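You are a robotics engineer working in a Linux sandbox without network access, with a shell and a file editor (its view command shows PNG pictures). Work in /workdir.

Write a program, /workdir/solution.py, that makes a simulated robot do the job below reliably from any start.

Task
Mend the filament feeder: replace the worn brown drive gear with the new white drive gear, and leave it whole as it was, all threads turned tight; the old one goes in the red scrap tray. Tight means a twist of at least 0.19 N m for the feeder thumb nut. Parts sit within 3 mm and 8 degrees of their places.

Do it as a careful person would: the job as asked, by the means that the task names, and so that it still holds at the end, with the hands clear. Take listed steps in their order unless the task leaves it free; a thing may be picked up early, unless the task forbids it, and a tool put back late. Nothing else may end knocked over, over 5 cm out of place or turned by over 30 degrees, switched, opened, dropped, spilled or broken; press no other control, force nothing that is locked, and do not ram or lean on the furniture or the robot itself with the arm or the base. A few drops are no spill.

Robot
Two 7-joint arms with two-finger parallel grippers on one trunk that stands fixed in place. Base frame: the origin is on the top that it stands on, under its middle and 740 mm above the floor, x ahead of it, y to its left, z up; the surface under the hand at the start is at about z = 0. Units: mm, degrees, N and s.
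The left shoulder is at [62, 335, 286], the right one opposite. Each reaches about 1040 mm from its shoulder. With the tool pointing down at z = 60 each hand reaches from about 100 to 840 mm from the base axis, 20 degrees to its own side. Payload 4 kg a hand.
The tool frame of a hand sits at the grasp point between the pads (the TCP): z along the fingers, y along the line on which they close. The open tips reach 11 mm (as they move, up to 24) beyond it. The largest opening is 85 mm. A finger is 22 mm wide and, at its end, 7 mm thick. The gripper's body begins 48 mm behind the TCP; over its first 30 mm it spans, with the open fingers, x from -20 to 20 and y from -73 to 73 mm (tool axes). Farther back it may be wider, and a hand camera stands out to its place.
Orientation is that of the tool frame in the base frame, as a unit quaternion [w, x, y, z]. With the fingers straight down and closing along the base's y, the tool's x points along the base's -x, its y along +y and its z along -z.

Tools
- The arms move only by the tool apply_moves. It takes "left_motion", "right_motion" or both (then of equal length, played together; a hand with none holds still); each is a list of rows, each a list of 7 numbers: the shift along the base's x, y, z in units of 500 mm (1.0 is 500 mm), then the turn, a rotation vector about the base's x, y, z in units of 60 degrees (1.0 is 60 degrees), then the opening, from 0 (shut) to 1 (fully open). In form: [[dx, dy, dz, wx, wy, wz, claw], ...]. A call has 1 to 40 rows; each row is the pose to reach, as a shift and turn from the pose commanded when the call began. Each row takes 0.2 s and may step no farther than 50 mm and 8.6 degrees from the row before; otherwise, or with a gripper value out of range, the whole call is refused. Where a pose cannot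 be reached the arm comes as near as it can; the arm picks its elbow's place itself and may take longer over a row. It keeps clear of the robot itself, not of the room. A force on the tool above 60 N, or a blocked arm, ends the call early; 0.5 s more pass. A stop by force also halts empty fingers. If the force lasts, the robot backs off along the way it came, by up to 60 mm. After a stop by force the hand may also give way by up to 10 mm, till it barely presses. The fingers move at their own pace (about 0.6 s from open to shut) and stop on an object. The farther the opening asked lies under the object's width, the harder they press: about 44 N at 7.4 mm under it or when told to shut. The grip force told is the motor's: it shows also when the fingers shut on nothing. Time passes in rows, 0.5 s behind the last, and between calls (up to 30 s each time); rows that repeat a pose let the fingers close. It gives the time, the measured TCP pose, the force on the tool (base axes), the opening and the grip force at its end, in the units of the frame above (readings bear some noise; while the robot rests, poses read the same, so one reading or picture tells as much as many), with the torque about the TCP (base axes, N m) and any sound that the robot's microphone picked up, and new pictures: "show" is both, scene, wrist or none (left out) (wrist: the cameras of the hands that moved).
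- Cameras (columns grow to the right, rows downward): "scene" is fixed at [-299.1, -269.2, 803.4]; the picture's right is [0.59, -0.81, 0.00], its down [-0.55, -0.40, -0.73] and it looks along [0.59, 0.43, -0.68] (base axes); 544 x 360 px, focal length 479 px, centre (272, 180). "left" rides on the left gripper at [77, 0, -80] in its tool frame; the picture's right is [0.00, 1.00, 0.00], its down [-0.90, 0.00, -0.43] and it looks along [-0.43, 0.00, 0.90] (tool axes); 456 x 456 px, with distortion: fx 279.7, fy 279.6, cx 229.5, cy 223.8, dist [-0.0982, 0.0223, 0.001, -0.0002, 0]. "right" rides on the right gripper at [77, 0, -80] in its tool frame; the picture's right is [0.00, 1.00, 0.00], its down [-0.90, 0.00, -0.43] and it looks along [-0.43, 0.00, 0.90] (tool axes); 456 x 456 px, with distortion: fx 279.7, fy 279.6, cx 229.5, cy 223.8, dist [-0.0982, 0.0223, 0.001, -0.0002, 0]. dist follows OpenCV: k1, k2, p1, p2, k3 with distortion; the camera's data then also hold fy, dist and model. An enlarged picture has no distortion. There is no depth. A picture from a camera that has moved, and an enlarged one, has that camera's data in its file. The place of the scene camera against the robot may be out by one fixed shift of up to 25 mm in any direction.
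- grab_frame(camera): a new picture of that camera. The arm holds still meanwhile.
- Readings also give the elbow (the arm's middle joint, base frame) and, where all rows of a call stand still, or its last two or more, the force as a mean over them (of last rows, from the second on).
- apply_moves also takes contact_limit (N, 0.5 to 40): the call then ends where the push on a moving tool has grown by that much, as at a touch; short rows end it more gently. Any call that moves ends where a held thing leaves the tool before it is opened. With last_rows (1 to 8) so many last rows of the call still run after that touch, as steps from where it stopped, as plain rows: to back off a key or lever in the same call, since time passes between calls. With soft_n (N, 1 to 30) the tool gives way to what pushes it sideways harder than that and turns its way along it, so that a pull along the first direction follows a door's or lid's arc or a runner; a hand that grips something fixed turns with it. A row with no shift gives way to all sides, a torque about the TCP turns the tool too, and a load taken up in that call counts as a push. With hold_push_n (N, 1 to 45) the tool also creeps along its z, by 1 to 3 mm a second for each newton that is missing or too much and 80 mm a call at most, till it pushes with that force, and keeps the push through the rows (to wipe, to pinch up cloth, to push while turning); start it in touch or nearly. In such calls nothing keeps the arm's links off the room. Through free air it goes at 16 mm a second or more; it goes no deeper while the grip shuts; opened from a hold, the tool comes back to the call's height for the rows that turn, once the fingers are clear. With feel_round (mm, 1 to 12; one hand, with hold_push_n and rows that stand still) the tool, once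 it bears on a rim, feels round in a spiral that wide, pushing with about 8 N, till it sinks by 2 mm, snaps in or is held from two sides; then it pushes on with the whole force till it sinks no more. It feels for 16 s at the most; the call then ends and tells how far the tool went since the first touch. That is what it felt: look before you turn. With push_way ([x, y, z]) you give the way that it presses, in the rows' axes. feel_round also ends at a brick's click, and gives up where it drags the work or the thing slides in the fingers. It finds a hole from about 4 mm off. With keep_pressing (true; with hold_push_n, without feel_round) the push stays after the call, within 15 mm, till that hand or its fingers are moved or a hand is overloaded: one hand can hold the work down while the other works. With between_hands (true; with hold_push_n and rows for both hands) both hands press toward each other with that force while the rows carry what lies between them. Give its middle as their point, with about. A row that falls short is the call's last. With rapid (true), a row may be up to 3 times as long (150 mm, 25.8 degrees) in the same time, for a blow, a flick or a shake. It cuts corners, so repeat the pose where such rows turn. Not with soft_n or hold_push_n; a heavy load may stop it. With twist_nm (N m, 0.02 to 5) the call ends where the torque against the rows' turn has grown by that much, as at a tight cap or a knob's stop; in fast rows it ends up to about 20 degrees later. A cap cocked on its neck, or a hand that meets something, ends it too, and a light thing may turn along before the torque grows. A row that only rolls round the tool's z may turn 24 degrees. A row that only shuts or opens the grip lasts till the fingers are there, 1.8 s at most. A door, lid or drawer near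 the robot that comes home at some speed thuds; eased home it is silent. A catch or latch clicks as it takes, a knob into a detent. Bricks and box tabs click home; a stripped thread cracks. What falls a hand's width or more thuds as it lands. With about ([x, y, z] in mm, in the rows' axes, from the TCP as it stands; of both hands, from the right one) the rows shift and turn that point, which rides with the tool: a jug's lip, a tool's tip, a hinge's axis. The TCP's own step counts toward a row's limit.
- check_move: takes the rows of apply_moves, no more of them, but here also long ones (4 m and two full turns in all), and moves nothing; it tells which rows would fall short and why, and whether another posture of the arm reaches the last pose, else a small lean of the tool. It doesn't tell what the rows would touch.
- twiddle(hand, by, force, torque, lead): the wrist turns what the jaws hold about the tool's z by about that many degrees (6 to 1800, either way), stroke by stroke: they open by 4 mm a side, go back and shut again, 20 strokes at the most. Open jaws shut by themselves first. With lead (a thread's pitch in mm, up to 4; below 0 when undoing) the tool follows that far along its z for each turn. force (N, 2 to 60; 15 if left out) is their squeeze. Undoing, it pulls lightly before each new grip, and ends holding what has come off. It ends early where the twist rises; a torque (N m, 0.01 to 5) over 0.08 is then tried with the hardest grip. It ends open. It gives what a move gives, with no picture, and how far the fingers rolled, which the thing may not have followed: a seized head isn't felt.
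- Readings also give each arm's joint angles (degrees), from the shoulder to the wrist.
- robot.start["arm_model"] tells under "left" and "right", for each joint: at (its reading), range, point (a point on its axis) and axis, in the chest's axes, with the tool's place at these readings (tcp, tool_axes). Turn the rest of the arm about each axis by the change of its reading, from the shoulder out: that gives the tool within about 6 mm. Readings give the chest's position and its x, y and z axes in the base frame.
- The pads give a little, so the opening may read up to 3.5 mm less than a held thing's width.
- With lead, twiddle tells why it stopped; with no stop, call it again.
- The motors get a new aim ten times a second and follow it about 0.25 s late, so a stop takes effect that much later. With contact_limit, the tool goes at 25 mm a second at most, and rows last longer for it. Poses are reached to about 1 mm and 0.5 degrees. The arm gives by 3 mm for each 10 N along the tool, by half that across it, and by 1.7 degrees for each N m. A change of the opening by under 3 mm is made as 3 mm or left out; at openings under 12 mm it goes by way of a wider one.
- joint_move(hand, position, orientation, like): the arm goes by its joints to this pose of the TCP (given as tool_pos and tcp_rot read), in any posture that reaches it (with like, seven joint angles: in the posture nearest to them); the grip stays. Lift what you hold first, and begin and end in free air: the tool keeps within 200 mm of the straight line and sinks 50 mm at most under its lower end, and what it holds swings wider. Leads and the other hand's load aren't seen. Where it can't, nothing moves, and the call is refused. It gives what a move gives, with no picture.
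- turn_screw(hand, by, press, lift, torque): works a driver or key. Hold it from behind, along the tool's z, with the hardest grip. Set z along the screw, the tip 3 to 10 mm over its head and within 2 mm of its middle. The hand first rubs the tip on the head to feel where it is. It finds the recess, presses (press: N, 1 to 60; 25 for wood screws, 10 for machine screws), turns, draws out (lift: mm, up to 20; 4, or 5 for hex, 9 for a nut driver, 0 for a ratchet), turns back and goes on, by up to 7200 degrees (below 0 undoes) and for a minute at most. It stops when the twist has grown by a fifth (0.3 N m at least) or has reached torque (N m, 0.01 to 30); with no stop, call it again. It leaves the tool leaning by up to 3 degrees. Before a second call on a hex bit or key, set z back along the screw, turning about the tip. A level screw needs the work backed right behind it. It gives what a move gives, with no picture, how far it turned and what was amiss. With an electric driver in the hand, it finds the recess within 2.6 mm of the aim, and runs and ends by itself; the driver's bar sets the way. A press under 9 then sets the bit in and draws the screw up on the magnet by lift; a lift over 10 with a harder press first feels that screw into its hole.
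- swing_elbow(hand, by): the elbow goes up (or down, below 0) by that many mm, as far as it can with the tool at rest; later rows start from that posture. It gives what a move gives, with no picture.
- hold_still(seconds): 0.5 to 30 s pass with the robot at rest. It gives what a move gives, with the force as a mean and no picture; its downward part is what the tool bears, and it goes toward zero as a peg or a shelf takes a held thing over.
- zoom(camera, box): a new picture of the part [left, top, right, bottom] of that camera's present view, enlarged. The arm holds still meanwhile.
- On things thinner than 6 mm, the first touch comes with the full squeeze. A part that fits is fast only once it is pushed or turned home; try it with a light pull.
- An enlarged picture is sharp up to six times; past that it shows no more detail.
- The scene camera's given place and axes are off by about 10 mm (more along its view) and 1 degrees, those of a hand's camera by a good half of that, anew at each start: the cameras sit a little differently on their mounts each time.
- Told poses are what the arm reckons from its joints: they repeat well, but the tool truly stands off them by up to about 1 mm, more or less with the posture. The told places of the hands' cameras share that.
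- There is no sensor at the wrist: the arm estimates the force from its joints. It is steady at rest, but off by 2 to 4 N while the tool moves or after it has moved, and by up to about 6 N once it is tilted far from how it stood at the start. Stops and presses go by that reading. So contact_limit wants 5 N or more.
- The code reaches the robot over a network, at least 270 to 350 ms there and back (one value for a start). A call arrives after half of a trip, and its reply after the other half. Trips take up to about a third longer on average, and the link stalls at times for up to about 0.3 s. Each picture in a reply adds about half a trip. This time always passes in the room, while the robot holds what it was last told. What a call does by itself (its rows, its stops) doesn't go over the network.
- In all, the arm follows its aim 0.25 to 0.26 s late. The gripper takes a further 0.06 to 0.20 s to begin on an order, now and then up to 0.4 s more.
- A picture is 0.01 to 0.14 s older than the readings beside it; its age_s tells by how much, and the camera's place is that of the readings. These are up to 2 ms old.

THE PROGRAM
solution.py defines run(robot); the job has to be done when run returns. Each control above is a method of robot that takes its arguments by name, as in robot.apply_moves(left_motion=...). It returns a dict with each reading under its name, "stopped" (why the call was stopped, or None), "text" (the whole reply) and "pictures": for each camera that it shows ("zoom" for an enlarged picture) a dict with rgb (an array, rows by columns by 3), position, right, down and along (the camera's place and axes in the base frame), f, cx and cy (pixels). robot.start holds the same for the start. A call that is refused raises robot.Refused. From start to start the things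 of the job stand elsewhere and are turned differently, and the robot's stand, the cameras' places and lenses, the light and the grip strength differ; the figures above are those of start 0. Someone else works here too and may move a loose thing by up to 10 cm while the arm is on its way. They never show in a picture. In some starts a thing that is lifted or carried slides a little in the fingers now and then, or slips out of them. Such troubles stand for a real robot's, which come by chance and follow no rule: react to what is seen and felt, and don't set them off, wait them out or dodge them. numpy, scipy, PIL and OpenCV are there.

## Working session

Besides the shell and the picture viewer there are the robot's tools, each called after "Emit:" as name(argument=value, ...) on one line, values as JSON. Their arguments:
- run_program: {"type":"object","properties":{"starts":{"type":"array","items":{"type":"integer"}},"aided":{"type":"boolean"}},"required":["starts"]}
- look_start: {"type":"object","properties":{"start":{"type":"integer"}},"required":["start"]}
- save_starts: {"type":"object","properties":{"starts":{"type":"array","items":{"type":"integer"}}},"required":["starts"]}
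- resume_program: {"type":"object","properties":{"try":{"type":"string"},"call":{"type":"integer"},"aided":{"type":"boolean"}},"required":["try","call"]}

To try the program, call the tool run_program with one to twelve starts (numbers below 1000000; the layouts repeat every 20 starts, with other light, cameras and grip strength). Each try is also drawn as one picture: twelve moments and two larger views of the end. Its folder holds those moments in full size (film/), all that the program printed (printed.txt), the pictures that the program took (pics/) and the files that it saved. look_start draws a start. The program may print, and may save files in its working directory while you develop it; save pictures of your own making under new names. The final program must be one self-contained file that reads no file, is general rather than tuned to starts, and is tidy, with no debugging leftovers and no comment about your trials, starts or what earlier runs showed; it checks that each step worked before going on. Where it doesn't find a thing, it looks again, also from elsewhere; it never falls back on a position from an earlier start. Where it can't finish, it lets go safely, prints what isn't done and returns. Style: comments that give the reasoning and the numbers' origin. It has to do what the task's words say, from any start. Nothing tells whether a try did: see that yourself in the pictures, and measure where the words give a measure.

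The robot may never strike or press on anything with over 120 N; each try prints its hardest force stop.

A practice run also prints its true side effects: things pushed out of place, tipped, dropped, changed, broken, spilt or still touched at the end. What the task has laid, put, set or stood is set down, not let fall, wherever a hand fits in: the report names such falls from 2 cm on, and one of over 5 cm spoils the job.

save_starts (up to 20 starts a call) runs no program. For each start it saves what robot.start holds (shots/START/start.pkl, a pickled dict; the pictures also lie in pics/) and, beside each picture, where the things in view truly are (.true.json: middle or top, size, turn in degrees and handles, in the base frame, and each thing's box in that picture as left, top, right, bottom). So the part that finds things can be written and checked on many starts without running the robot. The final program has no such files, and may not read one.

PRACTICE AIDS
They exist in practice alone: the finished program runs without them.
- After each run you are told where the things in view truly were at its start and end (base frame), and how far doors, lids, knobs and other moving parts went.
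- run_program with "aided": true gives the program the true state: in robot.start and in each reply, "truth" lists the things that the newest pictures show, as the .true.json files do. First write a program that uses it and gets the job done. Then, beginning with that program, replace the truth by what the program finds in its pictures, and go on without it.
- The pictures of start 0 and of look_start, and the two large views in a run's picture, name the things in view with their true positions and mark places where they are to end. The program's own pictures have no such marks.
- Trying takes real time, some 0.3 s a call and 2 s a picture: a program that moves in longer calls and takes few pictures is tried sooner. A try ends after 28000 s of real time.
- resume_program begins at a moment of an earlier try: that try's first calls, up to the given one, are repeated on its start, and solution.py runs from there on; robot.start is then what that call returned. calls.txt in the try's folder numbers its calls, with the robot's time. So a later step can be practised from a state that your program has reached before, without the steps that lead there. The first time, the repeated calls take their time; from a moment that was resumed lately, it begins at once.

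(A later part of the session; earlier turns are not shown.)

```bash
cd /workdir && grep -v "check:" runs/029_start189/log.txt | cut -c1-200 | head -120; for r in runs/029_*; do echo $r $(grep -c TROUBLE $r/log.txt); done
```

```text
    0.0 c000 STEP 0
    0.0 c000 get_ready
    3.3 c002   survey False
    8.2 c006     = whole [340.9, -379.4, 330.5] [15.0, -4.0, 24.0, 106.0, 2.0, 78.0, 138.0]
   11.9 c009     = whole [309.7, -161.0, 329.8] [34.0, -1.0, 0.0, 103.0, 0.0, 78.0, 136.0]
   15.4 c012     = whole [269.4, 39.4, 331.1] [55.0, 16.0, -8.0, 83.0, 2.0, 81.0, 118.0]
   18.2 c015     = whole [239.9, 225.2, 328.7] [69.0, 40.0, -8.0, 45.0, 5.0, 95.0, 105.0]
   26.0 c019     = whole [380.2, 159.5, 330.4] [66.0, 41.0, 25.0, 44.0, -17.0, 98.0, -28.0]
   29.8 c022     = whole [410.3, -78.8, 329.5] [58.0, 18.0, 31.0, 83.0, -9.0, 81.0, -17.0]
   32.7 c025     = whole [420.2, -331.1, 329.3] [34.0, 8.0, 41.0, 96.0, -6.0, 78.0, 7.0]
   39.6 c028   = travel ([232.16, 199.27, 250.0] 86.05 0.00) J [75.0, 36.0, 7.0, 66.0, -4.0, 78.0, 17.0]
   43.4 c032   = travel ([235.6, 249.15, 175.0] 76.05 0.00) J [77.0, 46.0, 8.0, 61.0, -6.0, 73.0, 7.0]
   48.7 c036   = travel ([235.6, 249.15, 175.0] 6.05 0.00) J [84.0, 48.0, 25.0, 61.0, -19.0, 75.0, -56.0]
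   53.9 c040   = travel ([232.16, 199.27, 175.0] -63.95 0.00) J [94.0, 44.0, 42.0, 75.0, -29.0, 72.0, -115.0]
   57.8 c044   = travel ([232.16, 199.27, 250.0] -63.95 0.00) J [93.0, 40.0, 43.0, 67.0, -26.0, 82.0, -118.0]
   63.0 c048   = travel ([228.72, 149.38, 175.0] 6.05 0.00) J [86.0, 35.0, 25.0, 86.0, -16.0, 63.0, -51.0]
   68.8 c052   = travel ([228.72, 149.38, 175.0] 96.05 0.00) J [73.0, 34.0, 4.0, 85.0, -2.0, 61.0, 28.0]
   70.2 c054   = calibrate True mount [-1.79, -0.41, 7.6, 0.15, 0.18, 0.15] feeder [235.39, 199.41, 0.0] 90.00
   70.2 c054   search white drive gear . .
   74.5 c056     = travel ([370.8, -36.8, 142.1] 90.00 0.00) J [48.0, 27.0, 7.0, 105.0, -5.0, 48.0, 52.0]
   75.9 c058     = accept True white drive gear m0.61 mid [369.67, 37.64, 16.0] R(h-0.6 t0.0) TRUE [([369.0, 38.0, 16.0], -13.0, 0)]
   75.9 c058   search scrap tray . .
   80.6 c061     = travel ([352.8, -244.66, 178.1] 90.00 0.00) J [26.0, 10.0, 11.0, 123.0, -2.0, 47.0, 76.0]
   82.0 c063     = accept True scrap tray m0.65 mid [350.44, -200.86, 14.0] R(h-90.0 t0.0) TRUE [([350.0, -200.0, 14.0], -90.0, 0)]
   82.0 c063 STEP 1
   82.0 c063 take_off feed wheel
   82.0 c063   locate feed wheel
   87.1 c066     = travel ([235.39, 219.41, 165.0] 90.00 0.00) J [73.0, 43.0, 1.0, 70.0, -1.0, 67.0, 18.0]
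   88.5 c068     = accept True feed wheel m0.57 mid [235.39, 219.41, 93.5] R(h93.8 t0.0) TRUE [([235.0, 220.0, 94.0], -90.0, 0)]
   91.2 c070   = travel ([235.39, 219.41, 114.0] 90.00 0) J [72.0, 45.0, 1.0, 72.0, -1.0, 64.0, 19.0]
   96.6 c074   = measure_hold True feed wheel [0.45, 0.45] mid [-0.47, -0.0, 20.8] lean -0.7 w 32.1 F 39 m0 -2.04 TRUEHOLD [0.1, -0.0, 20.3] tilt 0
   96.6 c074   = grip post [235.04, 219.36, 0.0]
   96.6 c074   lift
   99.9 c075     apply_moves {} [235.9, 220.6, 134.5] w 32.1 F [1.1, -1.1, -0.4] T [0.15, 0.18, -0.08] ['heard: pop']
  101.2 c077     = measure_hold True feed wheel [0.39, 0.39] mid [-0.47, -0.0, 20.42] lean 0.3 w 32.1 F 39 m0 -2.04 TRUEHOLD [0.7, 0.4, 20.9] tilt 1
  101.2 c077   set_down .
  107.6 c081     = travel ([120.0, 160.51, 35.91] 90.00 0.00) J [83.0, 43.0, 0.0, 96.0, 0.0, 42.0, 7.0]
  109.0 c083     = measure_hold True feed wheel [0.48, 0.48] mid [-0.47, 0.0, 20.55] lean 0.7 w 32.1 F 39 m0 -1.91 TRUEHOLD [-0.1, 0.3, 20.7] tilt 1
  114.6 c086     apply_moves {'contact_limit': 6.5} [119.6, 160.2, 30.2] w 32.1 F [0.5, -0.7, 2.6] T [0.29, 0.12, -0.02] touch
  116.0 c087 STEP 2
  116.0 c087 take_off thumb nut by the wheel
  116.0 c087   locate thumb nut by the wheel
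  119.4 c090     = travel ([235.39, 271.41, 165.0] 90.00 0.00) J [74.0, 50.0, 1.0, 55.0, -1.0, 75.0, 17.0]
  120.8 c092     = accept True thumb nut by the wheel m0.60 mid [235.39, 271.41, 86.0] R(h92.3 t0.0) TRUE [([235.0, 272.0, 86.0], -90.0, 0), ([235.0, 128.0, 86.0], -90.0, 0)]
  123.5 c094   = travel ([235.39, 271.41, 107.0] 90.00 0) J [74.0, 52.0, 1.0, 58.0, -1.0, 70.0, 17.0]
  129.0 c098   = measure_hold True thumb nut by the wheel [0.51] mid [0.09, -0.0, 21.2] lean -1.5 w 24.8 F 39 m0 -1.85 TRUEHOLD [0.8, -0.2, 21.1] tilt 0
  129.0 c098   = grip post [235.2, 271.09, 0.0]
  196.3 c099   twiddle {'hand': 'right', 'by': -1800, 'force': 15, 'lead': -1.0} [235.0, 271.9, 109.5] w 37.5 F [1.4, -1.2, 0.0] T [0.04, 0.35, 0.0] ['fingers rolled: -701.0']
  199.2 c102   = accept True thumb nut by the wheel m0.68 mid [235.2, 271.09, 87.95] R(h91.4 t0.0) TRUE [([235.0, 272.0, 88.0], -109.0, 0), ([235.0, 128.0, 86.0], -90.0, 0)]
  271.0 c104   twiddle {'hand': 'right', 'by': -1800, 'force': 15, 'lead': -1.0} [234.6, 272.2, 111.3] w 38.1 F [2.2, -0.1, 0.2] T [0.02, 0.38, -0.21] ['fingers rolled: -720.0']
  273.9 c107   = accept True thumb nut by the wheel m0.67 mid [235.2, 271.09, 89.74] R(h90.0 t0.0) TRUE [([235.0, 272.0, 90.0], -110.0, 0), ([235.0, 128.0, 86.0], -90.0, 0)]
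  347.1 c111   twiddle {'hand': 'right', 'by': -1800, 'force': 15, 'lead': -1.0} [235.4, 272.2, 112.7] w 37.5 F [2.0, -2.4, -0.2] T [0.36, 0.38, 0.02] ['fingers rolled: -730.0']
  350.2 c114   = accept True thumb nut by the wheel m0.70 mid [235.2, 271.09, 92.06] R(h100.1 t0.0) TRUE [([235.0, 272.0, 92.0], -100.0, 0), ([235.0, 128.0, 86.0], -90.0, 0)]
  373.1 c118   twiddle {'hand': 'right', 'by': -1800, 'force': 15, 'lead': -1.0} [235.6, 273.1, 118.5] w 24.8 F [1.3, -1.5, -0.2] T [0.39, 0.38, -0.01] ['fingers rolled: -180.0', 'stopped: it has come
  373.1 c118   lift
  375.6 c121     = measure_hold True thumb nut by the wheel [0.39, 0.39] mid [0.1, -0.0, 23.21] lean -1.3 w 24.8 F 39 m0 -1.17 TRUEHOLD [2.2, 0.0, 20.5] tilt 0
  375.6 c121   set_down .
  383.9 c124     apply_moves {} [169.9, 90.7, 139.1] w 0.0 F [1.7, -1.1, 0.3] T [0.1, 0.29, 0.0] ['heard: thud', 'stopped in row 20 (right hand): the held thing left the tool; the commanded pose is no
  383.9 c124     TROUBLE stopped in row 20 (right hand): the held thing left the tool; the commanded pose is now the measured one
  383.9 c124 free_hand
  385.4 c125 take_off thumb nut by the wheel
  385.4 c125   locate thumb nut by the wheel
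  387.5 c127     = travel ([170.77, 73.78, 250.1] 90.00 0.00) J [64.0, 18.0, -14.0, 96.0, 5.0, 66.0, 11.0]
  387.5 c128     = whole [170.2, 73.1, 250.6] [64.0, 18.0, -14.0, 96.0, 5.0, 66.0, 11.0]
  393.8 c131     = travel ([155.03, 98.29, 250.1] -30.00 0.00) J [84.0, 21.0, 10.0, 92.0, -4.0, 68.0, -104.0]
  393.8 c132     = whole [155.7, 99.0, 251.2] [84.0, 21.0, 10.0, 92.0, -4.0, 68.0, -104.0]
  393.8 c132     search thumb nut by the wheel . . [169.97, 90.58, 0.0]
  393.8 c132       see_lying thumb nut by the wheel [158.0, 154.0, 0.0]
  400.4 c135         = travel ([158.79, 144.64, 95.7] 90.00 0.00) J [67.0, 39.0, -18.0, 96.0, 16.0, 48.0, -2.0]
  408.9 c141         = travel ([149.5, 157.99, 95.7] -30.00 0.00) J [88.0, 39.0, 14.0, 94.0, -12.0, 49.0, -99.0]
  422.7 c149         = travel ([165.71, 159.37, 95.7] 210.00 0.00) J [50.0, 49.0, -48.0, 91.0, 41.0, 59.0, 99.0]
  424.1 c151         any_pose 5.4s near [158.0, 154.0, 7.0]
  424.1 c151         = accept True thumb nut by the wheel m0.42 mid [154.96, 154.48, 7.0] R(h-10.2 t180.0) TRUE [([155.0, 155.0, 7.0], 154.0, 180), ([235.0, 128.0, 86.0], -90.0, 0)]
  434.4 c154   = travel ([149.59, 157.57, 26.11] 150.00 16) J [74.0, 50.0, -24.0, 87.0, 37.0, 61.0, 36.0]
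  440.1 c158   = measure_hold False thumb nut by the wheel [0.28, 0.28] mid [-0.68, -0.0, 20.06] lean -164.1 w 24.8 F 39 m0 -1.17 TRUEHOLD [-0.5, 0.1, 20.0] tilt 180
  440.1 c158   = grip post [235.2, 271.09, 0.0]
  440.1 c158   lift
  445.0 c161     = measure_hold True thumb nut by the wheel [0.33, 0.33] mid [-0.61, 0.0, 20.29] lean -162.2 w 24.8 F 39 m0 -1.19 TRUEHOLD [-1.0, -0.0, 19.8] tilt 179
  445.0 c161   set_down .
  453.4 c164     apply_moves {} [439.9, -96.7, 130.2] w 0.0 F [2.2, -2.7, 2.1] T [0.24, 0.69, 0.01] ['heard: thud', 'stopped in row 15 (right hand): the held thing left the tool; the commanded pose is
  453.4 c164     TROUBLE stopped in row 15 (right hand): the held thing left the tool; the commanded pose is now the measured one
  453.4 c164 free_hand
  454.8 c165 take_off thumb nut by the wheel
  454.8 c165   locate thumb nut by the wheel
  460.5 c169     = travel ([439.23, -104.42, 250.1] 90.00 0.00) J [6.0, 25.0, -36.0, 90.0, 16.0, 70.0, 45.0]
  460.5 c170     = whole [439.4, -104.3, 249.8] [6.0, 25.0, -36.0, 90.0, 16.0, 70.0, 45.0]
  465.8 c172     = travel ([423.49, -79.92, 250.1] -30.00 0.00) J [28.0, 21.0, -8.0, 91.0, 3.0, 68.0, -68.0]
  465.8 c173     = whole [423.9, -79.6, 250.3] [28.0, 21.0, -8.0, 91.0, 3.0, 68.0, -68.0]
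  465.8 c173     search thumb nut by the wheel . . [438.44, -87.63, 0.0]
  465.8 c173       see_lying thumb nut by the wheel [400.0, -66.0, 0.0]
  471.4 c175         = travel ([400.79, -75.36, 95.7] 90.00 0.00) J [14.0, 37.0, -34.0, 107.0, 28.0, 45.0, 27.0]
  478.0 c179         = travel ([391.5, -62.01, 95.7] -30.00 0.00) J [39.0, 32.0, 0.0, 108.0, 0.0, 40.0, -69.0]
  487.9 c184         = travel ([409.36, -65.21, 95.7] 180.00 0.00) J [2.0, 47.0, -57.0, 104.0, 48.0, 56.0, 100.0]
  489.2 c186         any_pose 5.5s near [400.0, -66.0, 7.0]
  489.2 c186         = accept True thumb nut by the wheel m0.51 mid [397.1, -64.57, 7.0] R(h-10.4 t180.0)
  497.7 c187   swing_elbow [409.3, -65.0, 96.3] [20.9, 35.5, -24.1, 104.6, 20.3, 44.1, 124.1]
  501.7 c189   = travel ([397.1, -58.37, 26.11] 90.00 16) J [53.0, 44.0, 10.0, 97.0, 5.0, 51.0, 42.0]
  507.9 c193   = measure_hold True thumb nut by the wheel [0.44, 0.44] mid [-0.57, -0.0, 20.64] lean -164.1 w 24.8 F 38 m0 -1.92 TRUEHOLD [-0.2, -0.2, 20.5] tilt 180
  507.9 c193   = grip post [235.2, 271.09, 0.0]
  507.9 c193   lift
  513.1 c196     = measure_hold True thumb nut by the wheel [0.49, 0.49] mid [-0.7, -0.0, 20.17] lean -161.8 w 24.8 F 38 m0 -1.59 TRUEHOLD [-0.6, -0.9, 20.0] tilt 180
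  513.1 c196   set_down .
  523.2 c202     = travel ([490.0, -140.94, 28.41] 90.00 -64.00) J [-44.0, 79.0, -52.0, 104.0, -17.0, 32.0, 123.0]
  524.6 c204     = measure_hold True thumb nut by the wheel [0.39, 0.39] mid [-0.24, -0.0, 19.95] lean -161.0 w 24.8 F 38 m0 -1.69 TRUEHOLD [0.8, -0.1, 20.2] tilt 100
  531.5 c207     apply_moves {'contact_limit': 6.5} [489.6, -142.0, 22.3] w 24.8 F [4.6, -3.6, 2.7] T [0.26, 0.9, 0.86] touch
  533.1 c208   locate thumb nut by the wheel
  539.5 c212     = travel ([490.49, -147.98, 250.1] 90.00 0.00) J [22.0, 24.0, -1.0, 86.0, 0.0, 70.0, 67.0]
  539.5 c213     = whole [490.6, -148.1, 250.3] [22.0, 24.0, -1.0, 86.0, 0.0, 70.0, 67.0]
  544.5 c215     = travel ([474.75, -123.47, 250.1] -30.00 0.00) J [43.0, 24.0, 25.0, 88.0, -11.0, 70.0, -46.0]
  544.5 c216     = whole [474.4, -123.2, 249.9] [43.0, 24.0, 25.0, 88.0, -11.0, 70.0, -46.0]
  544.5 c216     search thumb nut by the wheel . . [489.7, -131.18, -0.0]
  544.5 c216       see_lying thumb nut by the wheel [484.0, -126.0, 0.0]
  549.7 c218         = travel ([484.79, -135.36, 95.7] 90.00 0.00) J [20.0, 36.0, -6.0, 99.0, 5.0, 45.0, 61.0]
  556.2 c222         = travel ([475.5, -122.01, 95.7] -30.00 0.00) J [44.0, 37.0, 26.0, 101.0, -22.0, 47.0, -37.0]
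  566.2 c227         = travel ([493.36, -125.21, 95.7] 180.00 0.00) J [6.0, 41.0, -30.0, 96.0, 26.0, 50.0, 133.0]
  567.5 c229         any_pose 5.3s near [484.0, -126.0, 7.0]
  567.5 c229         = accept False thumb nut by the wheel m0.21 mid [482.56, -123.01, 14.89] R(h-1.4 t180.0) TRUE [([482.0, -126.0, 13.0], -177.0, 90), ([235.0, 128.0, 86.0], -90.0, 0)]
  567.5 c229       see_lying thumb nut by the wheel [408.0, -164.0, 0.0]
  577.3 c231         = travel ([408.79, -173.36, 95.7] 90.00 0.00) J [19.0, 28.0, -6.0, 116.0, 5.0, 37.0, 61.0]
  583.7 c235         = travel ([399.5, -160.01, 95.7] -30.00 0.00) J [46.0, 29.0, 27.0, 117.0, -21.0, 38.0, -36.0]
runs/029_start185 0
runs/029_start186 0
runs/029_start187 0
runs/029_start188 0
runs/029_start189 71
runs/029_start190 2
runs/029_start191 0
runs/029_start192 1
runs/029_start193 1
runs/029_start194 0
runs/029_start196 2
runs/029_start197 0
```

View /workdir/runs/029_start189/film.png

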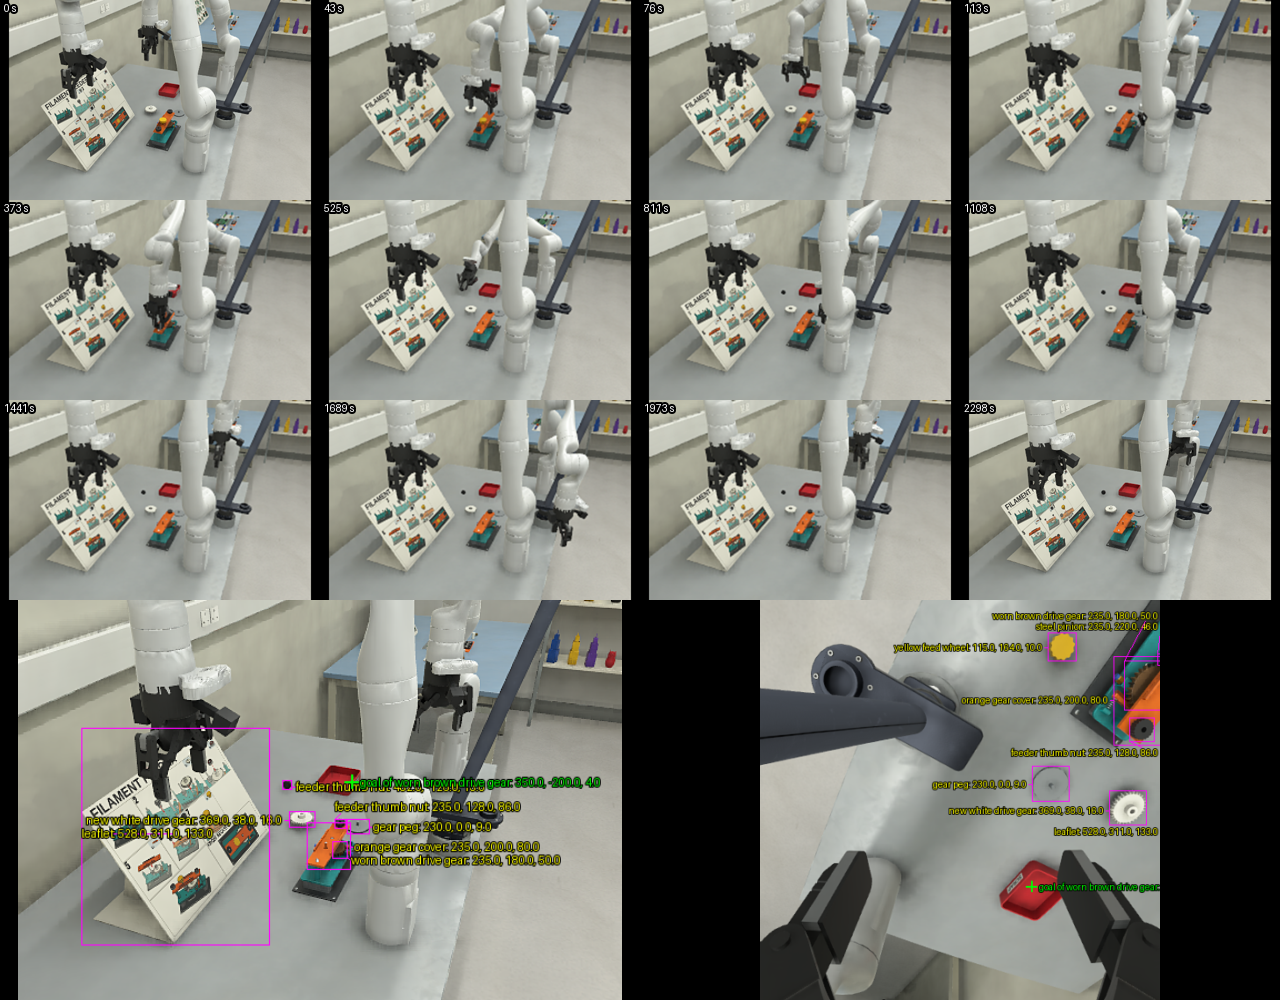

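```bash
cd /workdir && cat src/d_parts.py
```

```text
# ---------------------------------------------------------------------------
# The things of the job. Sizes were measured in enlarged hand-camera pictures;
# each thing's z runs up from its foot.
# ---------------------------------------------------------------------------

class Shape:
    """What a thing looks like.

    A turned thing is made of `drums` (radius, bottom, top), which hide its
    farther edges; its flutes or teeth repeat every `period` degrees. An oblong
    thing is made of `boxes` (length, width, top), the largest first. `in_hand` is
    how well the wires match at least when they lie right on the part in the fingers.
    """

    def __init__(self, wires, height, drums=(), period=None, boxes=(), in_hand=0.5, radius=None):
        self.wires, self.height, self.drums, self.period, self.boxes = wires, height, drums, period, boxes
        self.in_hand = in_hand
        self.middle = np.array([0, 0, height / 2])
        self.radius = radius or float(np.hypot(*wires.points[:, :2].T).max())

    def spins(self):
        """Turns about z, close enough together that one of them lays the flutes or teeth right."""
        return [0.0] if self.period is None else np.arange(5) * self.period / 5

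    def attitudes(self):
        """Rotations that cover all the ways in which the thing may come to lie."""
        if self.boxes:
            return [turn('z', yaw) @ turn('y', pitch) @ turn('x', roll)
                    for yaw in range(0, 180, 5) for pitch in (0, -15, 15) for roll in (0, -25, 25)]
        return [turn('z', yaw) @ turn('y', tipped) for tipped in range(0, 181, 15)
                for yaw in np.linspace(0, 360, 1 + int(23 * math.sin(math.radians(tipped))), endpoint=False)]

    def blurred(self):
        """The thing as a coarse picture shows it: flutes and teeth melt into plain rims."""
        if self.boxes:
            return self
        widest = max(self.drums)[0]
        rims = [ring((radius + self.radius) / 2 if radius == widest else radius + 0.3, z, count=24)
                for radius, bottom, top in self.drums for z in (bottom, top)]
        return Shape(joined(rims), self.height, self.drums)

    def either_way_up(self, position, rotation):
        """A pose, and for a turned thing also the one that has its widest drum in the same place but reversed."""
        yield position, rotation
        if self.drums:
            _, bottom, top = max(self.drums)
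            yield position + (bottom + top) * rotation[:, 2], rotation @ turn('x', 180)

    def bulk(self):
        """Points that span the thing."""
        if self.boxes:
            length, width, _ = self.boxes[0]
            return lattice(around(length / 2, length / 24), around(width / 2, width / 8), [0, self.height])
        return np.vstack([self.wires.points[::3]] + [ring(radius, bottom).points for radius, bottom, _ in self.drums])

    def seen_from(self, view, position, rotation):
        """The edges, in the thing's own axes, that this view can see."""
        eye = (view.position - position) @ rotation
        wires = self.wires
        if math.hypot(*eye[:2]) > abs(eye[2]):
            # From the side, the drums' outlines count as well.
            for radius, bottom, top in self.drums:
                side = line((0, radius + 0.3, bottom), (0, radius + 0.3, top), 1.0).repeated(2)
                wires += side.placed(0, turn('z', heading(eye)))
        start, ray = wires.points, eye - wires.points
        a = (ray[:, :2] ** 2).sum(1) + 1e-9
        b = (ray[:, :2] * start[:, :2]).sum(1) / a
        hidden = np.zeros(len(start), bool)
        for radius, bottom, top in self.drums:
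            # The stretches of each sight line inside the drum's wall and between its faces.
            half = np.sqrt(np.maximum(b * b - ((start[:, :2] ** 2).sum(1) - radius ** 2) / a, 0))
            faces = (np.array([[bottom + 0.2], [top - 0.2]]) - start[:, 2]) / (ray[:, 2] + 1e-9)
            hidden |= np.maximum(np.maximum(-b - half, faces.min(0)), 0) < np.minimum(-b + half, faces.max(0))
            # Flutes and teeth stand out from a drum; they hide their own far ends where the sight line runs inward.
            if self.period and radius == max(self.drums)[0] and not bottom < eye[2] < top:
                hidden |= (abs(start[:, 2] - (bottom if eye[2] > top else top)) < 1) & (b < 0)
        return wires.only(~hidden & view.inside(view.project(start @ rotation.T + position)))


def fluted(radius, depth, flutes, *heights):
    return joined([ring(radius, z, count=6 * flutes, flutes=flutes, depth=depth) for z in heights])


WHEEL = Shape(fluted(15.2, 0.8, 12, 10, 19) + ring(8, 0) + ring(3.1, 0, count=16) + ring(3.1, 19, count=16),
              19, [(7.7, 0, 10), (14.2, 10, 19)], 30)
NUT = Shape(fluted(12.0, 0.4, 20, 5, 14) + ring(3.2, 14, count=48) + ring(4.2, 0) + ring(7.2, 0)
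            + ring(7.5, 5),
            14, [(7.2, 0, 5), (11.4, 5, 14)], 18)
BEARING = Shape(joined([ring(9.3, z, count=48) for z in (0.6, 6.4)] + [ring(r, z) for r in (4.55, 5.5) for z in (0, 7)])
                + ring(11, 0.5), 7, [(10.6, 0.5, 6.4)])
TOOTH = joined([line((28.5, 1.3 * side, z), (31.5, 0.7 * side, z)) for side in (1, -1) for z in (14.7, 21.5)])
GEAR = Shape(TOOTH.repeated(30) + ring(4.1, 32, count=48) + ring(9.4, 32, count=48) + ring(27.2, 22.2, count=60)
             + ring(4.1, 0) + ring(8, 0) + ring(27.2, 14, count=60),
             32, [(7.7, 0, 14), (27, 14, 22.2), (9.1, 22.2, 32)], 12, in_hand=0.33, radius=31.5)
# Rails hide the middle of the cover's long edges.
COVER_RIM = frame(168, 40, 5)
COVER_RIM = COVER_RIM.only(abs(COVER_RIM.points[:, 0]) > 47)
COVER = Shape(COVER_RIM + (ring(4.4, 5, 20, 20) + ring(3.7, 5, 72, 16)).repeated(2), 12,
              boxes=[(168, 40, 5), (88, 40, 12)])
TRAY = Shape(frame(120, 100, 28), 28, boxes=[(120, 100, 28)])
TRAY_FLOOR = 4.0

# The feeder's own axes: x along the cover, toward the wheel, from under the cover's middle.
WHEEL_TOP = ring(15.2, 103, 20, 40)
FEEDER_END = (COVER_RIM.only(COVER_RIM.points[:, 0] > 0).placed([0, 0, 74])
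              + ring(12, 93, 72) + ring(3.2, 93, 72, 20))
FEEDER_PIECES = [WHEEL_TOP, FEEDER_END, FEEDER_END.placed(0, turn('z', 180))]
CLOSED_FEEDER = joined(FEEDER_PIECES) + ring(4.4, 79, -20, 24)
# Its fixed parts, as boxes (length, width, top) and as posts (x, radius, top).
FEEDER_BOXES = [(190, 100, 7), (176, 72, 34)]
FEEDER_POSTS = [(-20, 4, 78), (20, 12, 57), (20, 3, 98), (72, 7, 74), (-72, 7, 74), (72, 3, 86), (-72, 3, 86)]


# Pictures give a small thing's tilt to about 6 degrees.
UPRIGHT = 8


class Thing:
    """A loose thing, and where it was last known to be."""

    def __init__(self, name, shape, colour):
        self.name, self.shape, self.colour = name, shape, colour
        self.position, self.rotation = None, np.eye(3)
        self.mounted = False  # on its shaft or stud
        self.dropped = False  # it left the fingers, so it may lie any way up

    @property
    def middle(self):
        return self.position + self.rotation @ self.shape.middle

    @property
    def tipped(self):
        return tilt(self.rotation) > UPRIGHT

    def bulk(self):
        return self.shape.bulk() @ self.rotation.T + self.position


class Post:
    """A shaft or stud at `station` along the feeder, which ends at the height `top`.

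    The arm's and the camera's errors change with the posture, but they repeat. So
    the post's `place` is noted anew when a part is gripped on it, along with the
    hand's `bearing`, and parts go back on at that place and bearing.
    """

    def __init__(self, station, top):
        self.station, self.top = station, top
        self.place, self.bearing = None, None


class Part(Thing):
    """A part of the feeder.

    A light push takes its foot down its `post` to `rest`; it is home at `seat`.
    It is gripped across `width`, with the fingertips `tips` over its foot.
    """

    def __init__(self, name, shape, colour, post, rest, seat, width, tips):
        super().__init__(name, shape, colour)
        self.post, self.rest, self.seat = post, rest, seat
        self.width, self.tips = width, tips

    @property
    def span(self):
        """The width that the fingers take: a turned part that has tipped over is gripped by its widest rim."""
        return 2 * self.shape.radius if self.tipped and self.shape.drums else self.width


def best_pose(shape, view, position, rotations, shifts):
    """Of these rotations about the thing's middle, and these shifts, the pose that matches best."""
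    middle = position + rotations[0] @ shape.middle
    best = (-1.0, position, rotations[0])
    for rotation in rotations:
        foot = middle - rotation @ shape.middle
        wires = shape.seen_from(view, foot, rotation)
        if len(wires.points) >= 20:
            scores = view.match(wires.placed(foot, rotation), shifts)
            if scores.max() > best[0]:
                best = (float(scores.max()), foot + shifts[scores.argmax()], rotation)
    return best


def any_pose(shape, views, near):
    """The pose of a thing that lies any way up within some 20 mm of a point; gives (match, position, rotation).

    Each attitude is first tried in coarse pictures, where the thing is 24 pixels across.
    """
    plain, pixel = shape.blurred(), min(shape.radius, 40) / 12
    coarse = [view.reduced(min(1.0, view.pixel_size(near) / pixel)) for view in views]
    steps = around(20, pixel)
    level, space = lattice(steps, steps, [0]), lattice(steps, steps, around(24, 1.5 * pixel))
    # To a view, a shift upward looks like a level shift away from the camera, so one level search serves all heights.
    sights = [near - view.position for view in coarse]
    lookups = [((space - np.outer(space[:, 2] / sight[2], sight))[:, :2] - steps[0]).T / pixel for sight in sights]
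    guesses = []
    for rotation in shape.attitudes():
        foot, total = near - rotation @ shape.middle, 0
        for view, lookup in zip(coarse, lookups):
            scores = view.match(plain.seen_from(view, foot, rotation).placed(foot, rotation), level)
            total = total + ndimage.map_coordinates(scores.reshape(len(steps), -1), lookup, order=1)
        guesses.append((total.max(), foot + space[total.argmax()], rotation))
    # Three views agree to half a millimetre only, so pictures 2.5 times as fine are as good as any.
    finer = [view.reduced(min(1.0, 2.5 * view.pixel_size(near) / pixel)) for view in views]
    # Lying flat, the first attitude, is so common that it is always followed up, and held to.
    guesses, fits = guesses[:1] + sorted(guesses[1:], key=lambda guess: -guess[0])[:3], []
    for (_, *guess), tipping in zip(guesses, (0.01, 8, 8, 8)):
        spread = [3, 3, 3, tipping, tipping, 8]
        for position, rotation in shape.either_way_up(*fit_pose(plain, coarse, *guess, spread)[1:]):
            fits += [fit_pose(shape, finer, position, rotation @ turn('z', spin), spread) for spin in shape.spins()[::2]]

    def credit(fit):
        # A hub hardly shows against its own disc, but the dark mouth of the bore tells on which side it is.
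        wires = [shape.seen_from(view, *fit[1:]) for view in finer]
        mouths = [seen.only(np.hypot(*seen.points[:, :2].T) < 4.5).placed(*fit[1:]) for seen in wires]
        shown = [view.match(mouth)[0] for view, mouth in zip(finer, mouths) if len(mouth.points)]
        return fit[0] + 0.3 * np.mean(shown or [0])

    # Nothing lies under the table's top.
    fits = [fit for fit in fits if (shape.bulk() @ fit[2].T + fit[1])[:, 2].min() > -3]
    return max(fits, key=credit, default=(0.0, near, np.eye(3)))


def fit_pose(shape, views, position, rotation, spread, axes=np.eye(3)):
    """Refines a pose; gives (match, position, rotation).

    `spread` is how far it may shift along, and turn about, each of `axes`.
    """
    wires = [shape.seen_from(view, position, rotation) for view in views]
    if min(len(seen.points) for seen in wires) < 20:
        return 0.0, position, rotation

    def pose(values):
        turned = from_vector(axes @ values[3:]) @ rotation
        return position + axes @ values[:3] + (rotation - turned) @ shape.middle, turned

    def model(values):
        placing = pose(values)
        return [(view, seen.placed(*placing)) for view, seen in zip(views, wires)]

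    values = fit_edges(model, np.zeros(6), np.array(spread, float))
    return (float(np.median([view.match(edges)[0] for view, edges in model(values)])), *pose(values))
```

```bash
cd /workdir && cat src/g_workplace.py
```

```text
# ---------------------------------------------------------------------------
# The workplace: what stands where, how to get there, and how to find things
# ---------------------------------------------------------------------------

# A wire model on its thing matches 0.4 to 0.85; on anything else it stays under this.
MATCHED = 0.29
# How high a small thing that is no part of the job may stand; the spare gear's peg is 18 mm.
SMALL = 20.0


class Workplace:
    """The right arm, with what it has seen of the bench."""

    def __init__(self, robot):
        self.arm, self.other_arm = Arm(robot, 'right'), Arm(robot, 'left')
        self.camera = Camera(self.arm)
        self.fixed = np.zeros(BENCH.shape, np.float32)
        self.feeder_place, self.feeder_heading = None, None
        self.things = []
        # The part in the fingers, and its foot and axes in tool axes.
        self.held, self.hold_position, self.hold_rotation = None, None, None
        self.lean_error = 0.0

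    def on_feeder(self, station, z):
        return self.feeder_place + turn('z', self.feeder_heading) @ [station, 0, z]

    # ----- Room for the hand -----

    def chart(self, views):
        """Draws the height map of all that stays where it is."""
        fixed = carve(views)
        # The table ends at a wall, in the last row where it shows over more than a hand's width.
        table_end = np.flatnonzero((fixed == 0).sum(1) * BENCH.step > 80).max(initial=0)
        # The views cannot see behind the feeder, the tray and the robot; their real shapes stand in for that.
        feet = (self.arm.foot, self.other_arm.foot, np.zeros(3))
        known = BENCH.box(self.feeder_place, self.feeder_heading, 270, 180) | (BENCH.cells[..., 0] < 70)
        for foot in feet:
            known |= BENCH.disc(foot, 130)
        for view in views:
            for centre, angle in rectangles(view, 'red', TRAY.height, *TRAY.boxes[0][:2]):
                known |= BENCH.box(centre, angle, 180, 160)
        # Nor can they tell how high a small thing is. Under 130 mm across, it only marks the table as taken.
        cores = ndimage.distance_transform_edt((fixed > 0) & ~known) * BENCH.step > 65
        low = known | (ndimage.distance_transform_edt(~cores) * BENCH.step > 100)
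        fixed[low] = np.minimum(fixed[low], 1)
        fixed[table_end:] = WALL
        for foot in feet:
            fixed[BENCH.disc(foot, 48)] = TALL
        for length, width, top in FEEDER_BOXES:
            stamp(fixed, BENCH.box(self.feeder_place, self.feeder_heading, length, width), top)
        for station, radius, top in FEEDER_POSTS:
            stamp(fixed, BENCH.disc(self.on_feeder(station, 0), radius), top)
        self.fixed = fixed

    def heights(self, margin, without=None):
        """The height map with the loose things in it, each widened by `margin`."""
        heights = self.fixed.copy()
        for thing in self.things:
            if thing.position is not None and thing not in (without, self.held):
                for cells, top in footprints(thing):
                    stamp(heights, cells, top)
        size = 2 * round(margin / BENCH.step) + 1
        return cv2.dilate(heights, cv2.getStructuringElement(cv2.MORPH_ELLIPSE, (size, size)))

    def underside(self, opening, loaded=True):
        """Points of the hand, and of what it holds, in tool axes."""
        points = hand_points(self.arm.width if self.held else opening)
        if self.held and loaded:
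            points = np.vstack([points, self.held.shape.bulk() @ self.hold_rotation.T + self.hold_position])
        return points

    @staticmethod
    def headroom(heights, points, pose):
        points = points @ posture(*pose[1:]).T + pose[0]
        return float((points[:, 2] - heights[BENCH.index(points)]).min())

    def route(self, goal, opening, heights):
        """Up, across and down to a pose, crossing 10 mm over whatever is on the way."""
        start, points = self.arm.pose, self.underside(max(opening, self.arm.opening))
        level = self.arm.between((at_height(start[0], 0), *start[1:]), (at_height(goal[0], 0), *goal[1:]), 10, 6)
        cruise = 10 - min(self.headroom(heights, points, pose) for pose in level)
        return [(at_height(pose[0], max(cruise, pose[0][2])), *pose[1:]) for pose in (start, goal)] + [goal]

    def travel(self, goals, opening=0.0, without=None, above=0.0):
        """Goes to `above` mm over the first of these poses that has room and is in reach, and gives that pose.

        Only the hand needs room there: what it holds is meant to touch.
        """
        tight, loose = self.heights(2, without), np.maximum(self.heights(10), SMALL)
        points, detours = self.underside(opening, loaded=False), []

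        def routes():
            for position, bearing, lean in goals:
                goal = (position, self.arm.unwound(bearing, position), lean)
                if goal[1] is not None and self.headroom(tight, points, goal) > -0.5:
                    way = self.route((position + above * UP, *goal[1:]), opening, loose) + [goal]
                    # 190 mm clears the feeder with any load; a higher way is a last resort.
                    if way[1][0][2] <= max(190, position[2] + above + 1):
                        yield way
                    elif way[1][0][2] < WALL:
                        detours.append(way)
            yield from sorted(detours, key=lambda way: way[1][0][2])

        step = CARRY_STEP if self.held else FREE_STEP
        if abs(self.arm.lean) > 20:
            # Leaning far over, the arm has little reach to spare.
            upright = self.route((self.arm.position + 30 * UP, self.arm.bearing, 0.0), opening, loose)[1]
            self.arm.rise(upright[0][2], step)
            self.arm.move(self.arm.position, lean=0.0, step=step)
        self.arm.tidy_elbow()
        # Close to its foot the arm would only flip again.
        if self.arm.flipped and not self.held and gap(self.arm.position, self.arm.foot) > 330:
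            self.arm.unflip()
        way = next((way for way in routes() if self.arm.can_go(way)), None)
        if way is None:
            if self.arm.flipped:
                self.arm.unflip()
            raise Trouble('the hand has no room there or does not reach')
        self.arm.rise(way[0][0][2], step)
        if not self.held:
            self.arm.opening = opening
        self.arm.move(*way[1], step=step)
        if way[1][0][2] > way[2][0][2] + 1:
            self.arm.move(*way[2], step=step)
        return way[3]

    def bearings(self, first=None):
        """Bearings all round, the nearest to `first` first; along the feeder if none is given."""
        first = self.feeder_heading if first is None else first
        return [first + turned for turned in sorted(range(-180, 180, 30), key=abs)]

    # ----- Looking -----

    def look_down_on(self, point, distance, aside=0.0, bearings=None):
        """Brings the camera over a point, `aside` mm past it, as near to `distance` as there is room."""
        opening = self.arm.opening if self.held else WIDEST
        self.travel(((point + (distance + higher) * UP - posture(bearing) @ (self.camera.offset - [aside, 0, 0]),
                      bearing, 0.0) for higher in (0, 40, 100, 200) for bearing in bearings or self.bearings()),
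                    opening)

    def survey(self, second_round=False):
        """Pictures of the whole bench, with the hand and its load over the tallest thing."""
        if not self.held:
            self.arm.opening = WIDEST
        self.arm.rise(TALL + 50)
        if self.arm.flipped:
            self.arm.unflip()
        # Looking away from the robot, then back at it from farther out, all within the 600 mm that the
        # upright hand reaches with ease at this height. The fingers hide each picture's lower corners.
        stops = [(340, -380, 130), (310, -160, 170), (270, 40, 180), (240, 225, 180),
                 (380, 160, 20), (410, -80, 10), (420, -330, 0)]
        views = []
        for x, y, bearing in stops:
            position = np.array([x, y, TALL + 50.0]) + second_round * np.array([35, -45, 0])
            pose = (position, self.arm.unwound(bearing, position), 0.0)
            self.arm.tidy_elbow()
            if pose[1] is not None and self.arm.can_go([pose]):
                self.arm.move(*pose)
                views.append(self.camera.whole())
        return views

    def find_feeder(self):
        """Finds the feeder, and with it how the camera sits on its mount."""
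        for second_round in (False, True):
            views, guesses = self.survey(second_round), []
            for view in views:
                yellow = coloured(view, 'yellow')
                # The wheel tells the cover's two ends apart; the pictures on the leaflet are too small.
                for centre, angle in rectangles(view, 'orange', 79, *COVER.boxes[0][:2]):
                    for turned in (angle, angle + 180):
                        rim = WHEEL_TOP.placed(centre, turn('z', turned)).points
                        share = sample(yellow, view.project((rim + rim.mean(0)) / 2)).mean()
                        # The steepest view has the least error from the heights.
                        if share > 0.5:
                            guesses.append((gap(centre, view.position), centre, turned))
            for _, place, turned in sorted(guesses, key=lambda guess: guess[0])[:2]:
                self.feeder_place, self.feeder_heading = place, wrap(turned)
                self.chart(views)
                if self.calibrate():
                    for view in views:
                        view.remount(self.camera.mount)
                    self.chart(views)
                    return views
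        raise Trouble('the feeder was not found')

    def calibrate(self):
        """Fits the feeder's place and the camera's mount together.

        The told camera is off by about 6 mm, the parts need half a millimetre. The
        views differ in bearing, height and place so that no error can pass for another.
        """
        guess = (self.feeder_place, turn('z', self.feeder_heading))
        views, sightings = [], []
        for station, z, turned in ((0, 250, 0), (50, 175, -10), (50, 175, -80), (0, 175, -150), (0, 250, -150),
                                   (-50, 175, -80), (-50, 175, 10)):
            try:
                self.travel([(self.on_feeder(station, z + higher), bearing, 0.0) for higher in (0, 50)
                             for bearing in self.bearings(self.feeder_heading + turned)[:5]], WIDEST)
            except Trouble:
                continue
            view = self.camera.close(CLOSED_FEEDER.placed(*guess).points, 18)
            views.append(view)
            # The whole feeder may show too large or turned; its small pieces are found one by one in spite of that.
            for piece in FEEDER_PIECES:
                wires = piece.placed(*guess)
                pixels = view.project(wires.points + view.search(wires, 22))
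                if view.inside(pixels).mean() > 0.8:
                    sightings.append((view, piece.points[::6], pixels[::6]))
        if len(views) < 4:
            return False

        def placing(values):
            for view in views:
                view.remount(values)
            return at_height(values[6:8], 0), turn('z', values[8])

        def model(values):
            placed = CLOSED_FEEDER.placed(*placing(values))
            return [(view, placed) for view in views]

        def misses(values):
            place, rotation = placing(values)
            return np.concatenate([(view.project(points @ rotation.T + place) - pixels).ravel() / 2
                                   for view, points, pixels in sightings] + [(values - start) / spread])

        start = np.r_[np.zeros(6), self.feeder_place[:2], self.feeder_heading]
        spread = np.array([6, 6, 10, 1, 1, 1, 15, 15, 5])
        rough = least_squares(misses, least_squares(misses, start, loss='soft_l1').x, loss='cauchy').x
        values = fit_edges(model, rough, spread, (7, 5, 4, 3, 2))
        # Over all views the true feeder matches by 0.55 and more.
        if np.mean([view.match(placed.only(view.inside(view.project(placed.points))))[0]
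                    for view, placed in model(values)]) < 0.45:
            return False
        self.camera.mount = values[:6]
        self.feeder_place, self.feeder_heading = at_height(values[6:8], 0), values[8]
        return True

    def has_colour(self, thing, view, position, rotation):
        """Whether the picture shows the thing's colour where the thing would be."""
        points = (0.75 * (thing.shape.bulk() - thing.shape.middle) + thing.shape.middle) @ rotation.T + position
        pixels = view.project(points)
        return sample(coloured(view, thing.colour), pixels[view.inside(pixels)]).sum() > 0.15 * len(points)

    def accept(self, thing, view, match, position, rotation):
        """Takes a fitted pose for the thing's if it matches and is not its twin's."""
        middle = position + rotation @ thing.shape.middle
        twins = [other for other in self.things if other is not thing and other.shape is thing.shape
                 and other.position is not None and np.linalg.norm(other.middle - middle) < 8]
        if match < MATCHED or twins or not self.has_colour(thing, view, position, rotation):
            return False
        thing.position, thing.rotation, thing.dropped = position, rotation, False
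        return True

    def see_standing(self, thing, foot):
        """Looks from above whether the thing stands upright near this place."""
        shape = thing.shape
        top = foot + shape.height * UP
        if shape.boxes:
            self.look_down_on(top, 230, aside=shape.radius - 45)
            view = self.camera.close(top, shape.radius + 30)
            # An oblong looks the same both ways round; it is taken to have turned the least.
            was = heading(thing.rotation[:, 0])
            guesses = [(centre + foot[2] * UP, was + wrap(angle - was, 180) + around(4.5, 1.5)) for centre, angle
                       in rectangles(view, thing.colour, top[2], *shape.boxes[0][:2])]
        else:
            self.look_down_on(top, 190)
            view = self.camera.close(top, shape.radius + 16)
            guesses = [(foot, heading(thing.rotation[:, 0]) + np.array(shape.spins()))]
        steps = around(10, 1.6 * view.pixel_size(top))
        for place, angles in guesses:
            _, position, rotation = best_pose(shape, view, place, [turn('z', angle) for angle in angles],
                                              lattice(steps, steps, [0]))
            if self.accept(thing, view, *fit_pose(shape, [view], position, rotation, [2, 2, 0.01, 0.01, 0.01, 5])):
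                thing.mounted = False
                return True
        return False

    def see_lying(self, thing, foot):
        """Looks from three sides whether the thing lies near this place, any way up and at any height."""
        shape, point, views, taken = thing.shape, foot + thing.shape.middle, [], []
        distance = 150 + 1.5 * shape.radius
        for turned in (0, -120, 120):
            try:
                self.look_down_on(point, distance, aside=0.4 * distance,
                                  bearings=[bearing for bearing in self.bearings(self.feeder_heading + turned)
                                            if all(abs(wrap(bearing - other)) > 50 for other in taken)])
            except Trouble:
                continue
            views.append(self.camera.close(point, shape.radius + 25))
            taken.append(self.arm.bearing)
        if len(views) < 2:
            return False
        match, position, rotation = any_pose(shape, views, point)
        # With every attitude to choose from, stray edges match by up to 0.5 and a black part by as little as 0.3.
        # Only the true thing also fills its outline with its colour, by 0.4 to 0.95 more than its surroundings.
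        match += 0.3 * (np.mean([stands_out(view, thing.colour, shape.bulk() @ rotation.T + position) for view in views]) - 0.9)
        if shape is BEARING:
            # Its two faces are alike.
            position, rotation = min(shape.either_way_up(position, rotation), key=lambda pose: tilt(pose[1]))
        if tilt(rotation) <= UPRIGHT:
            rotation = turn('z', heading(rotation[:, 0]))
        # Three views give the height to about 3 mm; the table's is known better.
        lowest = (shape.bulk() @ rotation.T + position)[:, 2].min()
        if lowest < (6 if self.heights(0, thing)[BENCH.index(position + rotation @ shape.middle)] <= 1 else 2.5):
            position = position - lowest * UP
        if not self.accept(thing, views[0], match, position, rotation):
            return False
        thing.mounted = isinstance(thing, Part) and not thing.tipped and gap(position, thing.post.place) < 2.5
        return True

    def see_mounted(self, part, approach=True):
        """Looks whether the part is on its shaft or stud, and how high. The camera's slant shows the height."""
        shape, post = part.shape, part.post
        seat = at_height(post.place, part.seat)
        if approach:
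            self.travel([(at_height(seat, z), bearing, 0.0) for z in (165, 205) for bearing in self.bearings()], WIDEST)
        view = self.camera.close([seat, at_height(seat, post.top + shape.height)], shape.radius + 4)
        rotations = [turn('z', heading(part.rotation[:, 0]) + spin) for spin in shape.spins()]
        # With the hand turned round, the arm's millimetre of error shows twice.
        shifts = lattice(around(0.6, 0.3), around(2.4, 0.3), np.arange(-1, post.top - part.seat + 1, 0.4))
        _, position, rotation = best_pose(shape, view, seat, rotations, shifts @ turn('z', self.arm.bearing).T)
        match, position, rotation = fit_pose(shape, [view], position, rotation, [0.5, 0.5, 3, 0.5, 0.5, 5])
        # The part is on the axis, so what the fit puts off it along the sight line is really height.
        sight = view.position - position - shape.height * UP
        position = at_height(seat, position[2] - sight[2] * ((position - seat)[:2] @ sight[:2]) / (sight[:2] @ sight[:2]))
        if post.bearing is None and position[2] < part.seat + 3:
            # Until the post's place has been noted, its error shows as a false height of up to 2 mm.
            position = seat
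        if self.accept(part, view, match, position, turn('z', heading(rotation[:, 0]))):
            part.mounted = True
            return True
        return False

    def unexplained(self, thing, view):
        """The thing's colour in a picture, faded where it is likely to be something else's.

        That is a twin's, a shade of another coloured thing, or the table's own gleam or shadow.
        """
        share = 1 - 0.7 * bare_table(view)
        for other in self.things:
            if other not in (thing, self.held) and other.position is not None:
                alike = 0.0 if other.colour == thing.colour else 0.2 if {other.colour, thing.colour} <= set(HUES) else 1.0
                share[ndimage.binary_dilation(outline(view, other.bulk()), iterations=2)] *= alike
        return share * coloured(view, thing.colour)

    def search(self, thing, views, tried, near=None):
        """Takes a close look at the likeliest patches in these pictures, and adds those that are not it to `tried`."""
        # A thing may lie on the table or on top of the feeder, but not on the leaflet or the robot.
        # The feeder's base plate is a mere ledge, and as dark as a nut.
        length, width, ledge = FEEDER_BOXES[0]
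        feeder = BENCH.box(self.feeder_place, self.feeder_heading, length, width)
        ground = self.heights(0, thing) * feeder
        weights = np.where(feeder, ground > ledge, self.fixed < 60).astype(np.float32)
        if near is not None:
            weights *= np.where(BENCH.disc(near, 130), 1.0, 0.6)
        raised, masks = 0.7 * thing.shape.height, [self.unexplained(thing, view) for view in views]
        places = [place - raised * UP for place in patches(views, masks, thing.shape.radius, ground + raised, weights)
                  if all(gap(place, other) > 10 for other in tried)][:4]
        # From straight above, a part on its head can pass for one on its foot.
        for look in (self.see_lying,) if thing.dropped else (self.see_standing, self.see_lying):
            for place in places:
                try:
                    if look(thing, place):
                        return True
                except Trouble:
                    continue
        tried += places
        return False

    def locate(self, thing):
        """Makes sure where a thing is: where it was left, else near there, else anywhere on the bench."""
        last, mounted, tried = thing.position, thing.mounted, []
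        if last is not None:
            thing.dropped |= thing.tipped
            if self.see_mounted(thing) if mounted else not thing.dropped and self.see_standing(thing, last):
                return
            thing.position, thing.mounted, thing.dropped = None, False, thing.dropped or mounted
            views = []
            for turned in (0, -120):
                self.look_down_on(at_height(last, 0), 330, aside=60, bearings=self.bearings(self.feeder_heading + turned))
                views.append(self.camera.whole())
            if self.search(thing, views, tried, last):
                return
        if not any(self.search(thing, self.survey(second_round), tried, last) for second_round in (False, True)):
            raise Trouble(f'the {thing.name} was not found')


def stamp(heights, cells, top):
    heights[cells] = np.maximum(heights[cells], top)


def footprints(thing):
    """The cells that a loose thing covers, each lot with its top."""
    shape, foot = thing.shape, thing.position
    if thing.tipped:
        return [(BENCH.disc(thing.middle, shape.radius), thing.bulk()[:, 2].max())]
    # A drum is the solid core; flutes and teeth stand out to the thing's full radius.
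    widest = max([radius for radius, _, _ in shape.drums], default=0)
    return ([(BENCH.box(foot, heading(thing.rotation[:, 0]), length, width), foot[2] + top)
             for length, width, top in shape.boxes]
            + [(BENCH.disc(foot, shape.radius if radius == widest else radius), foot[2] + top)
               for radius, _, top in shape.drums])
```

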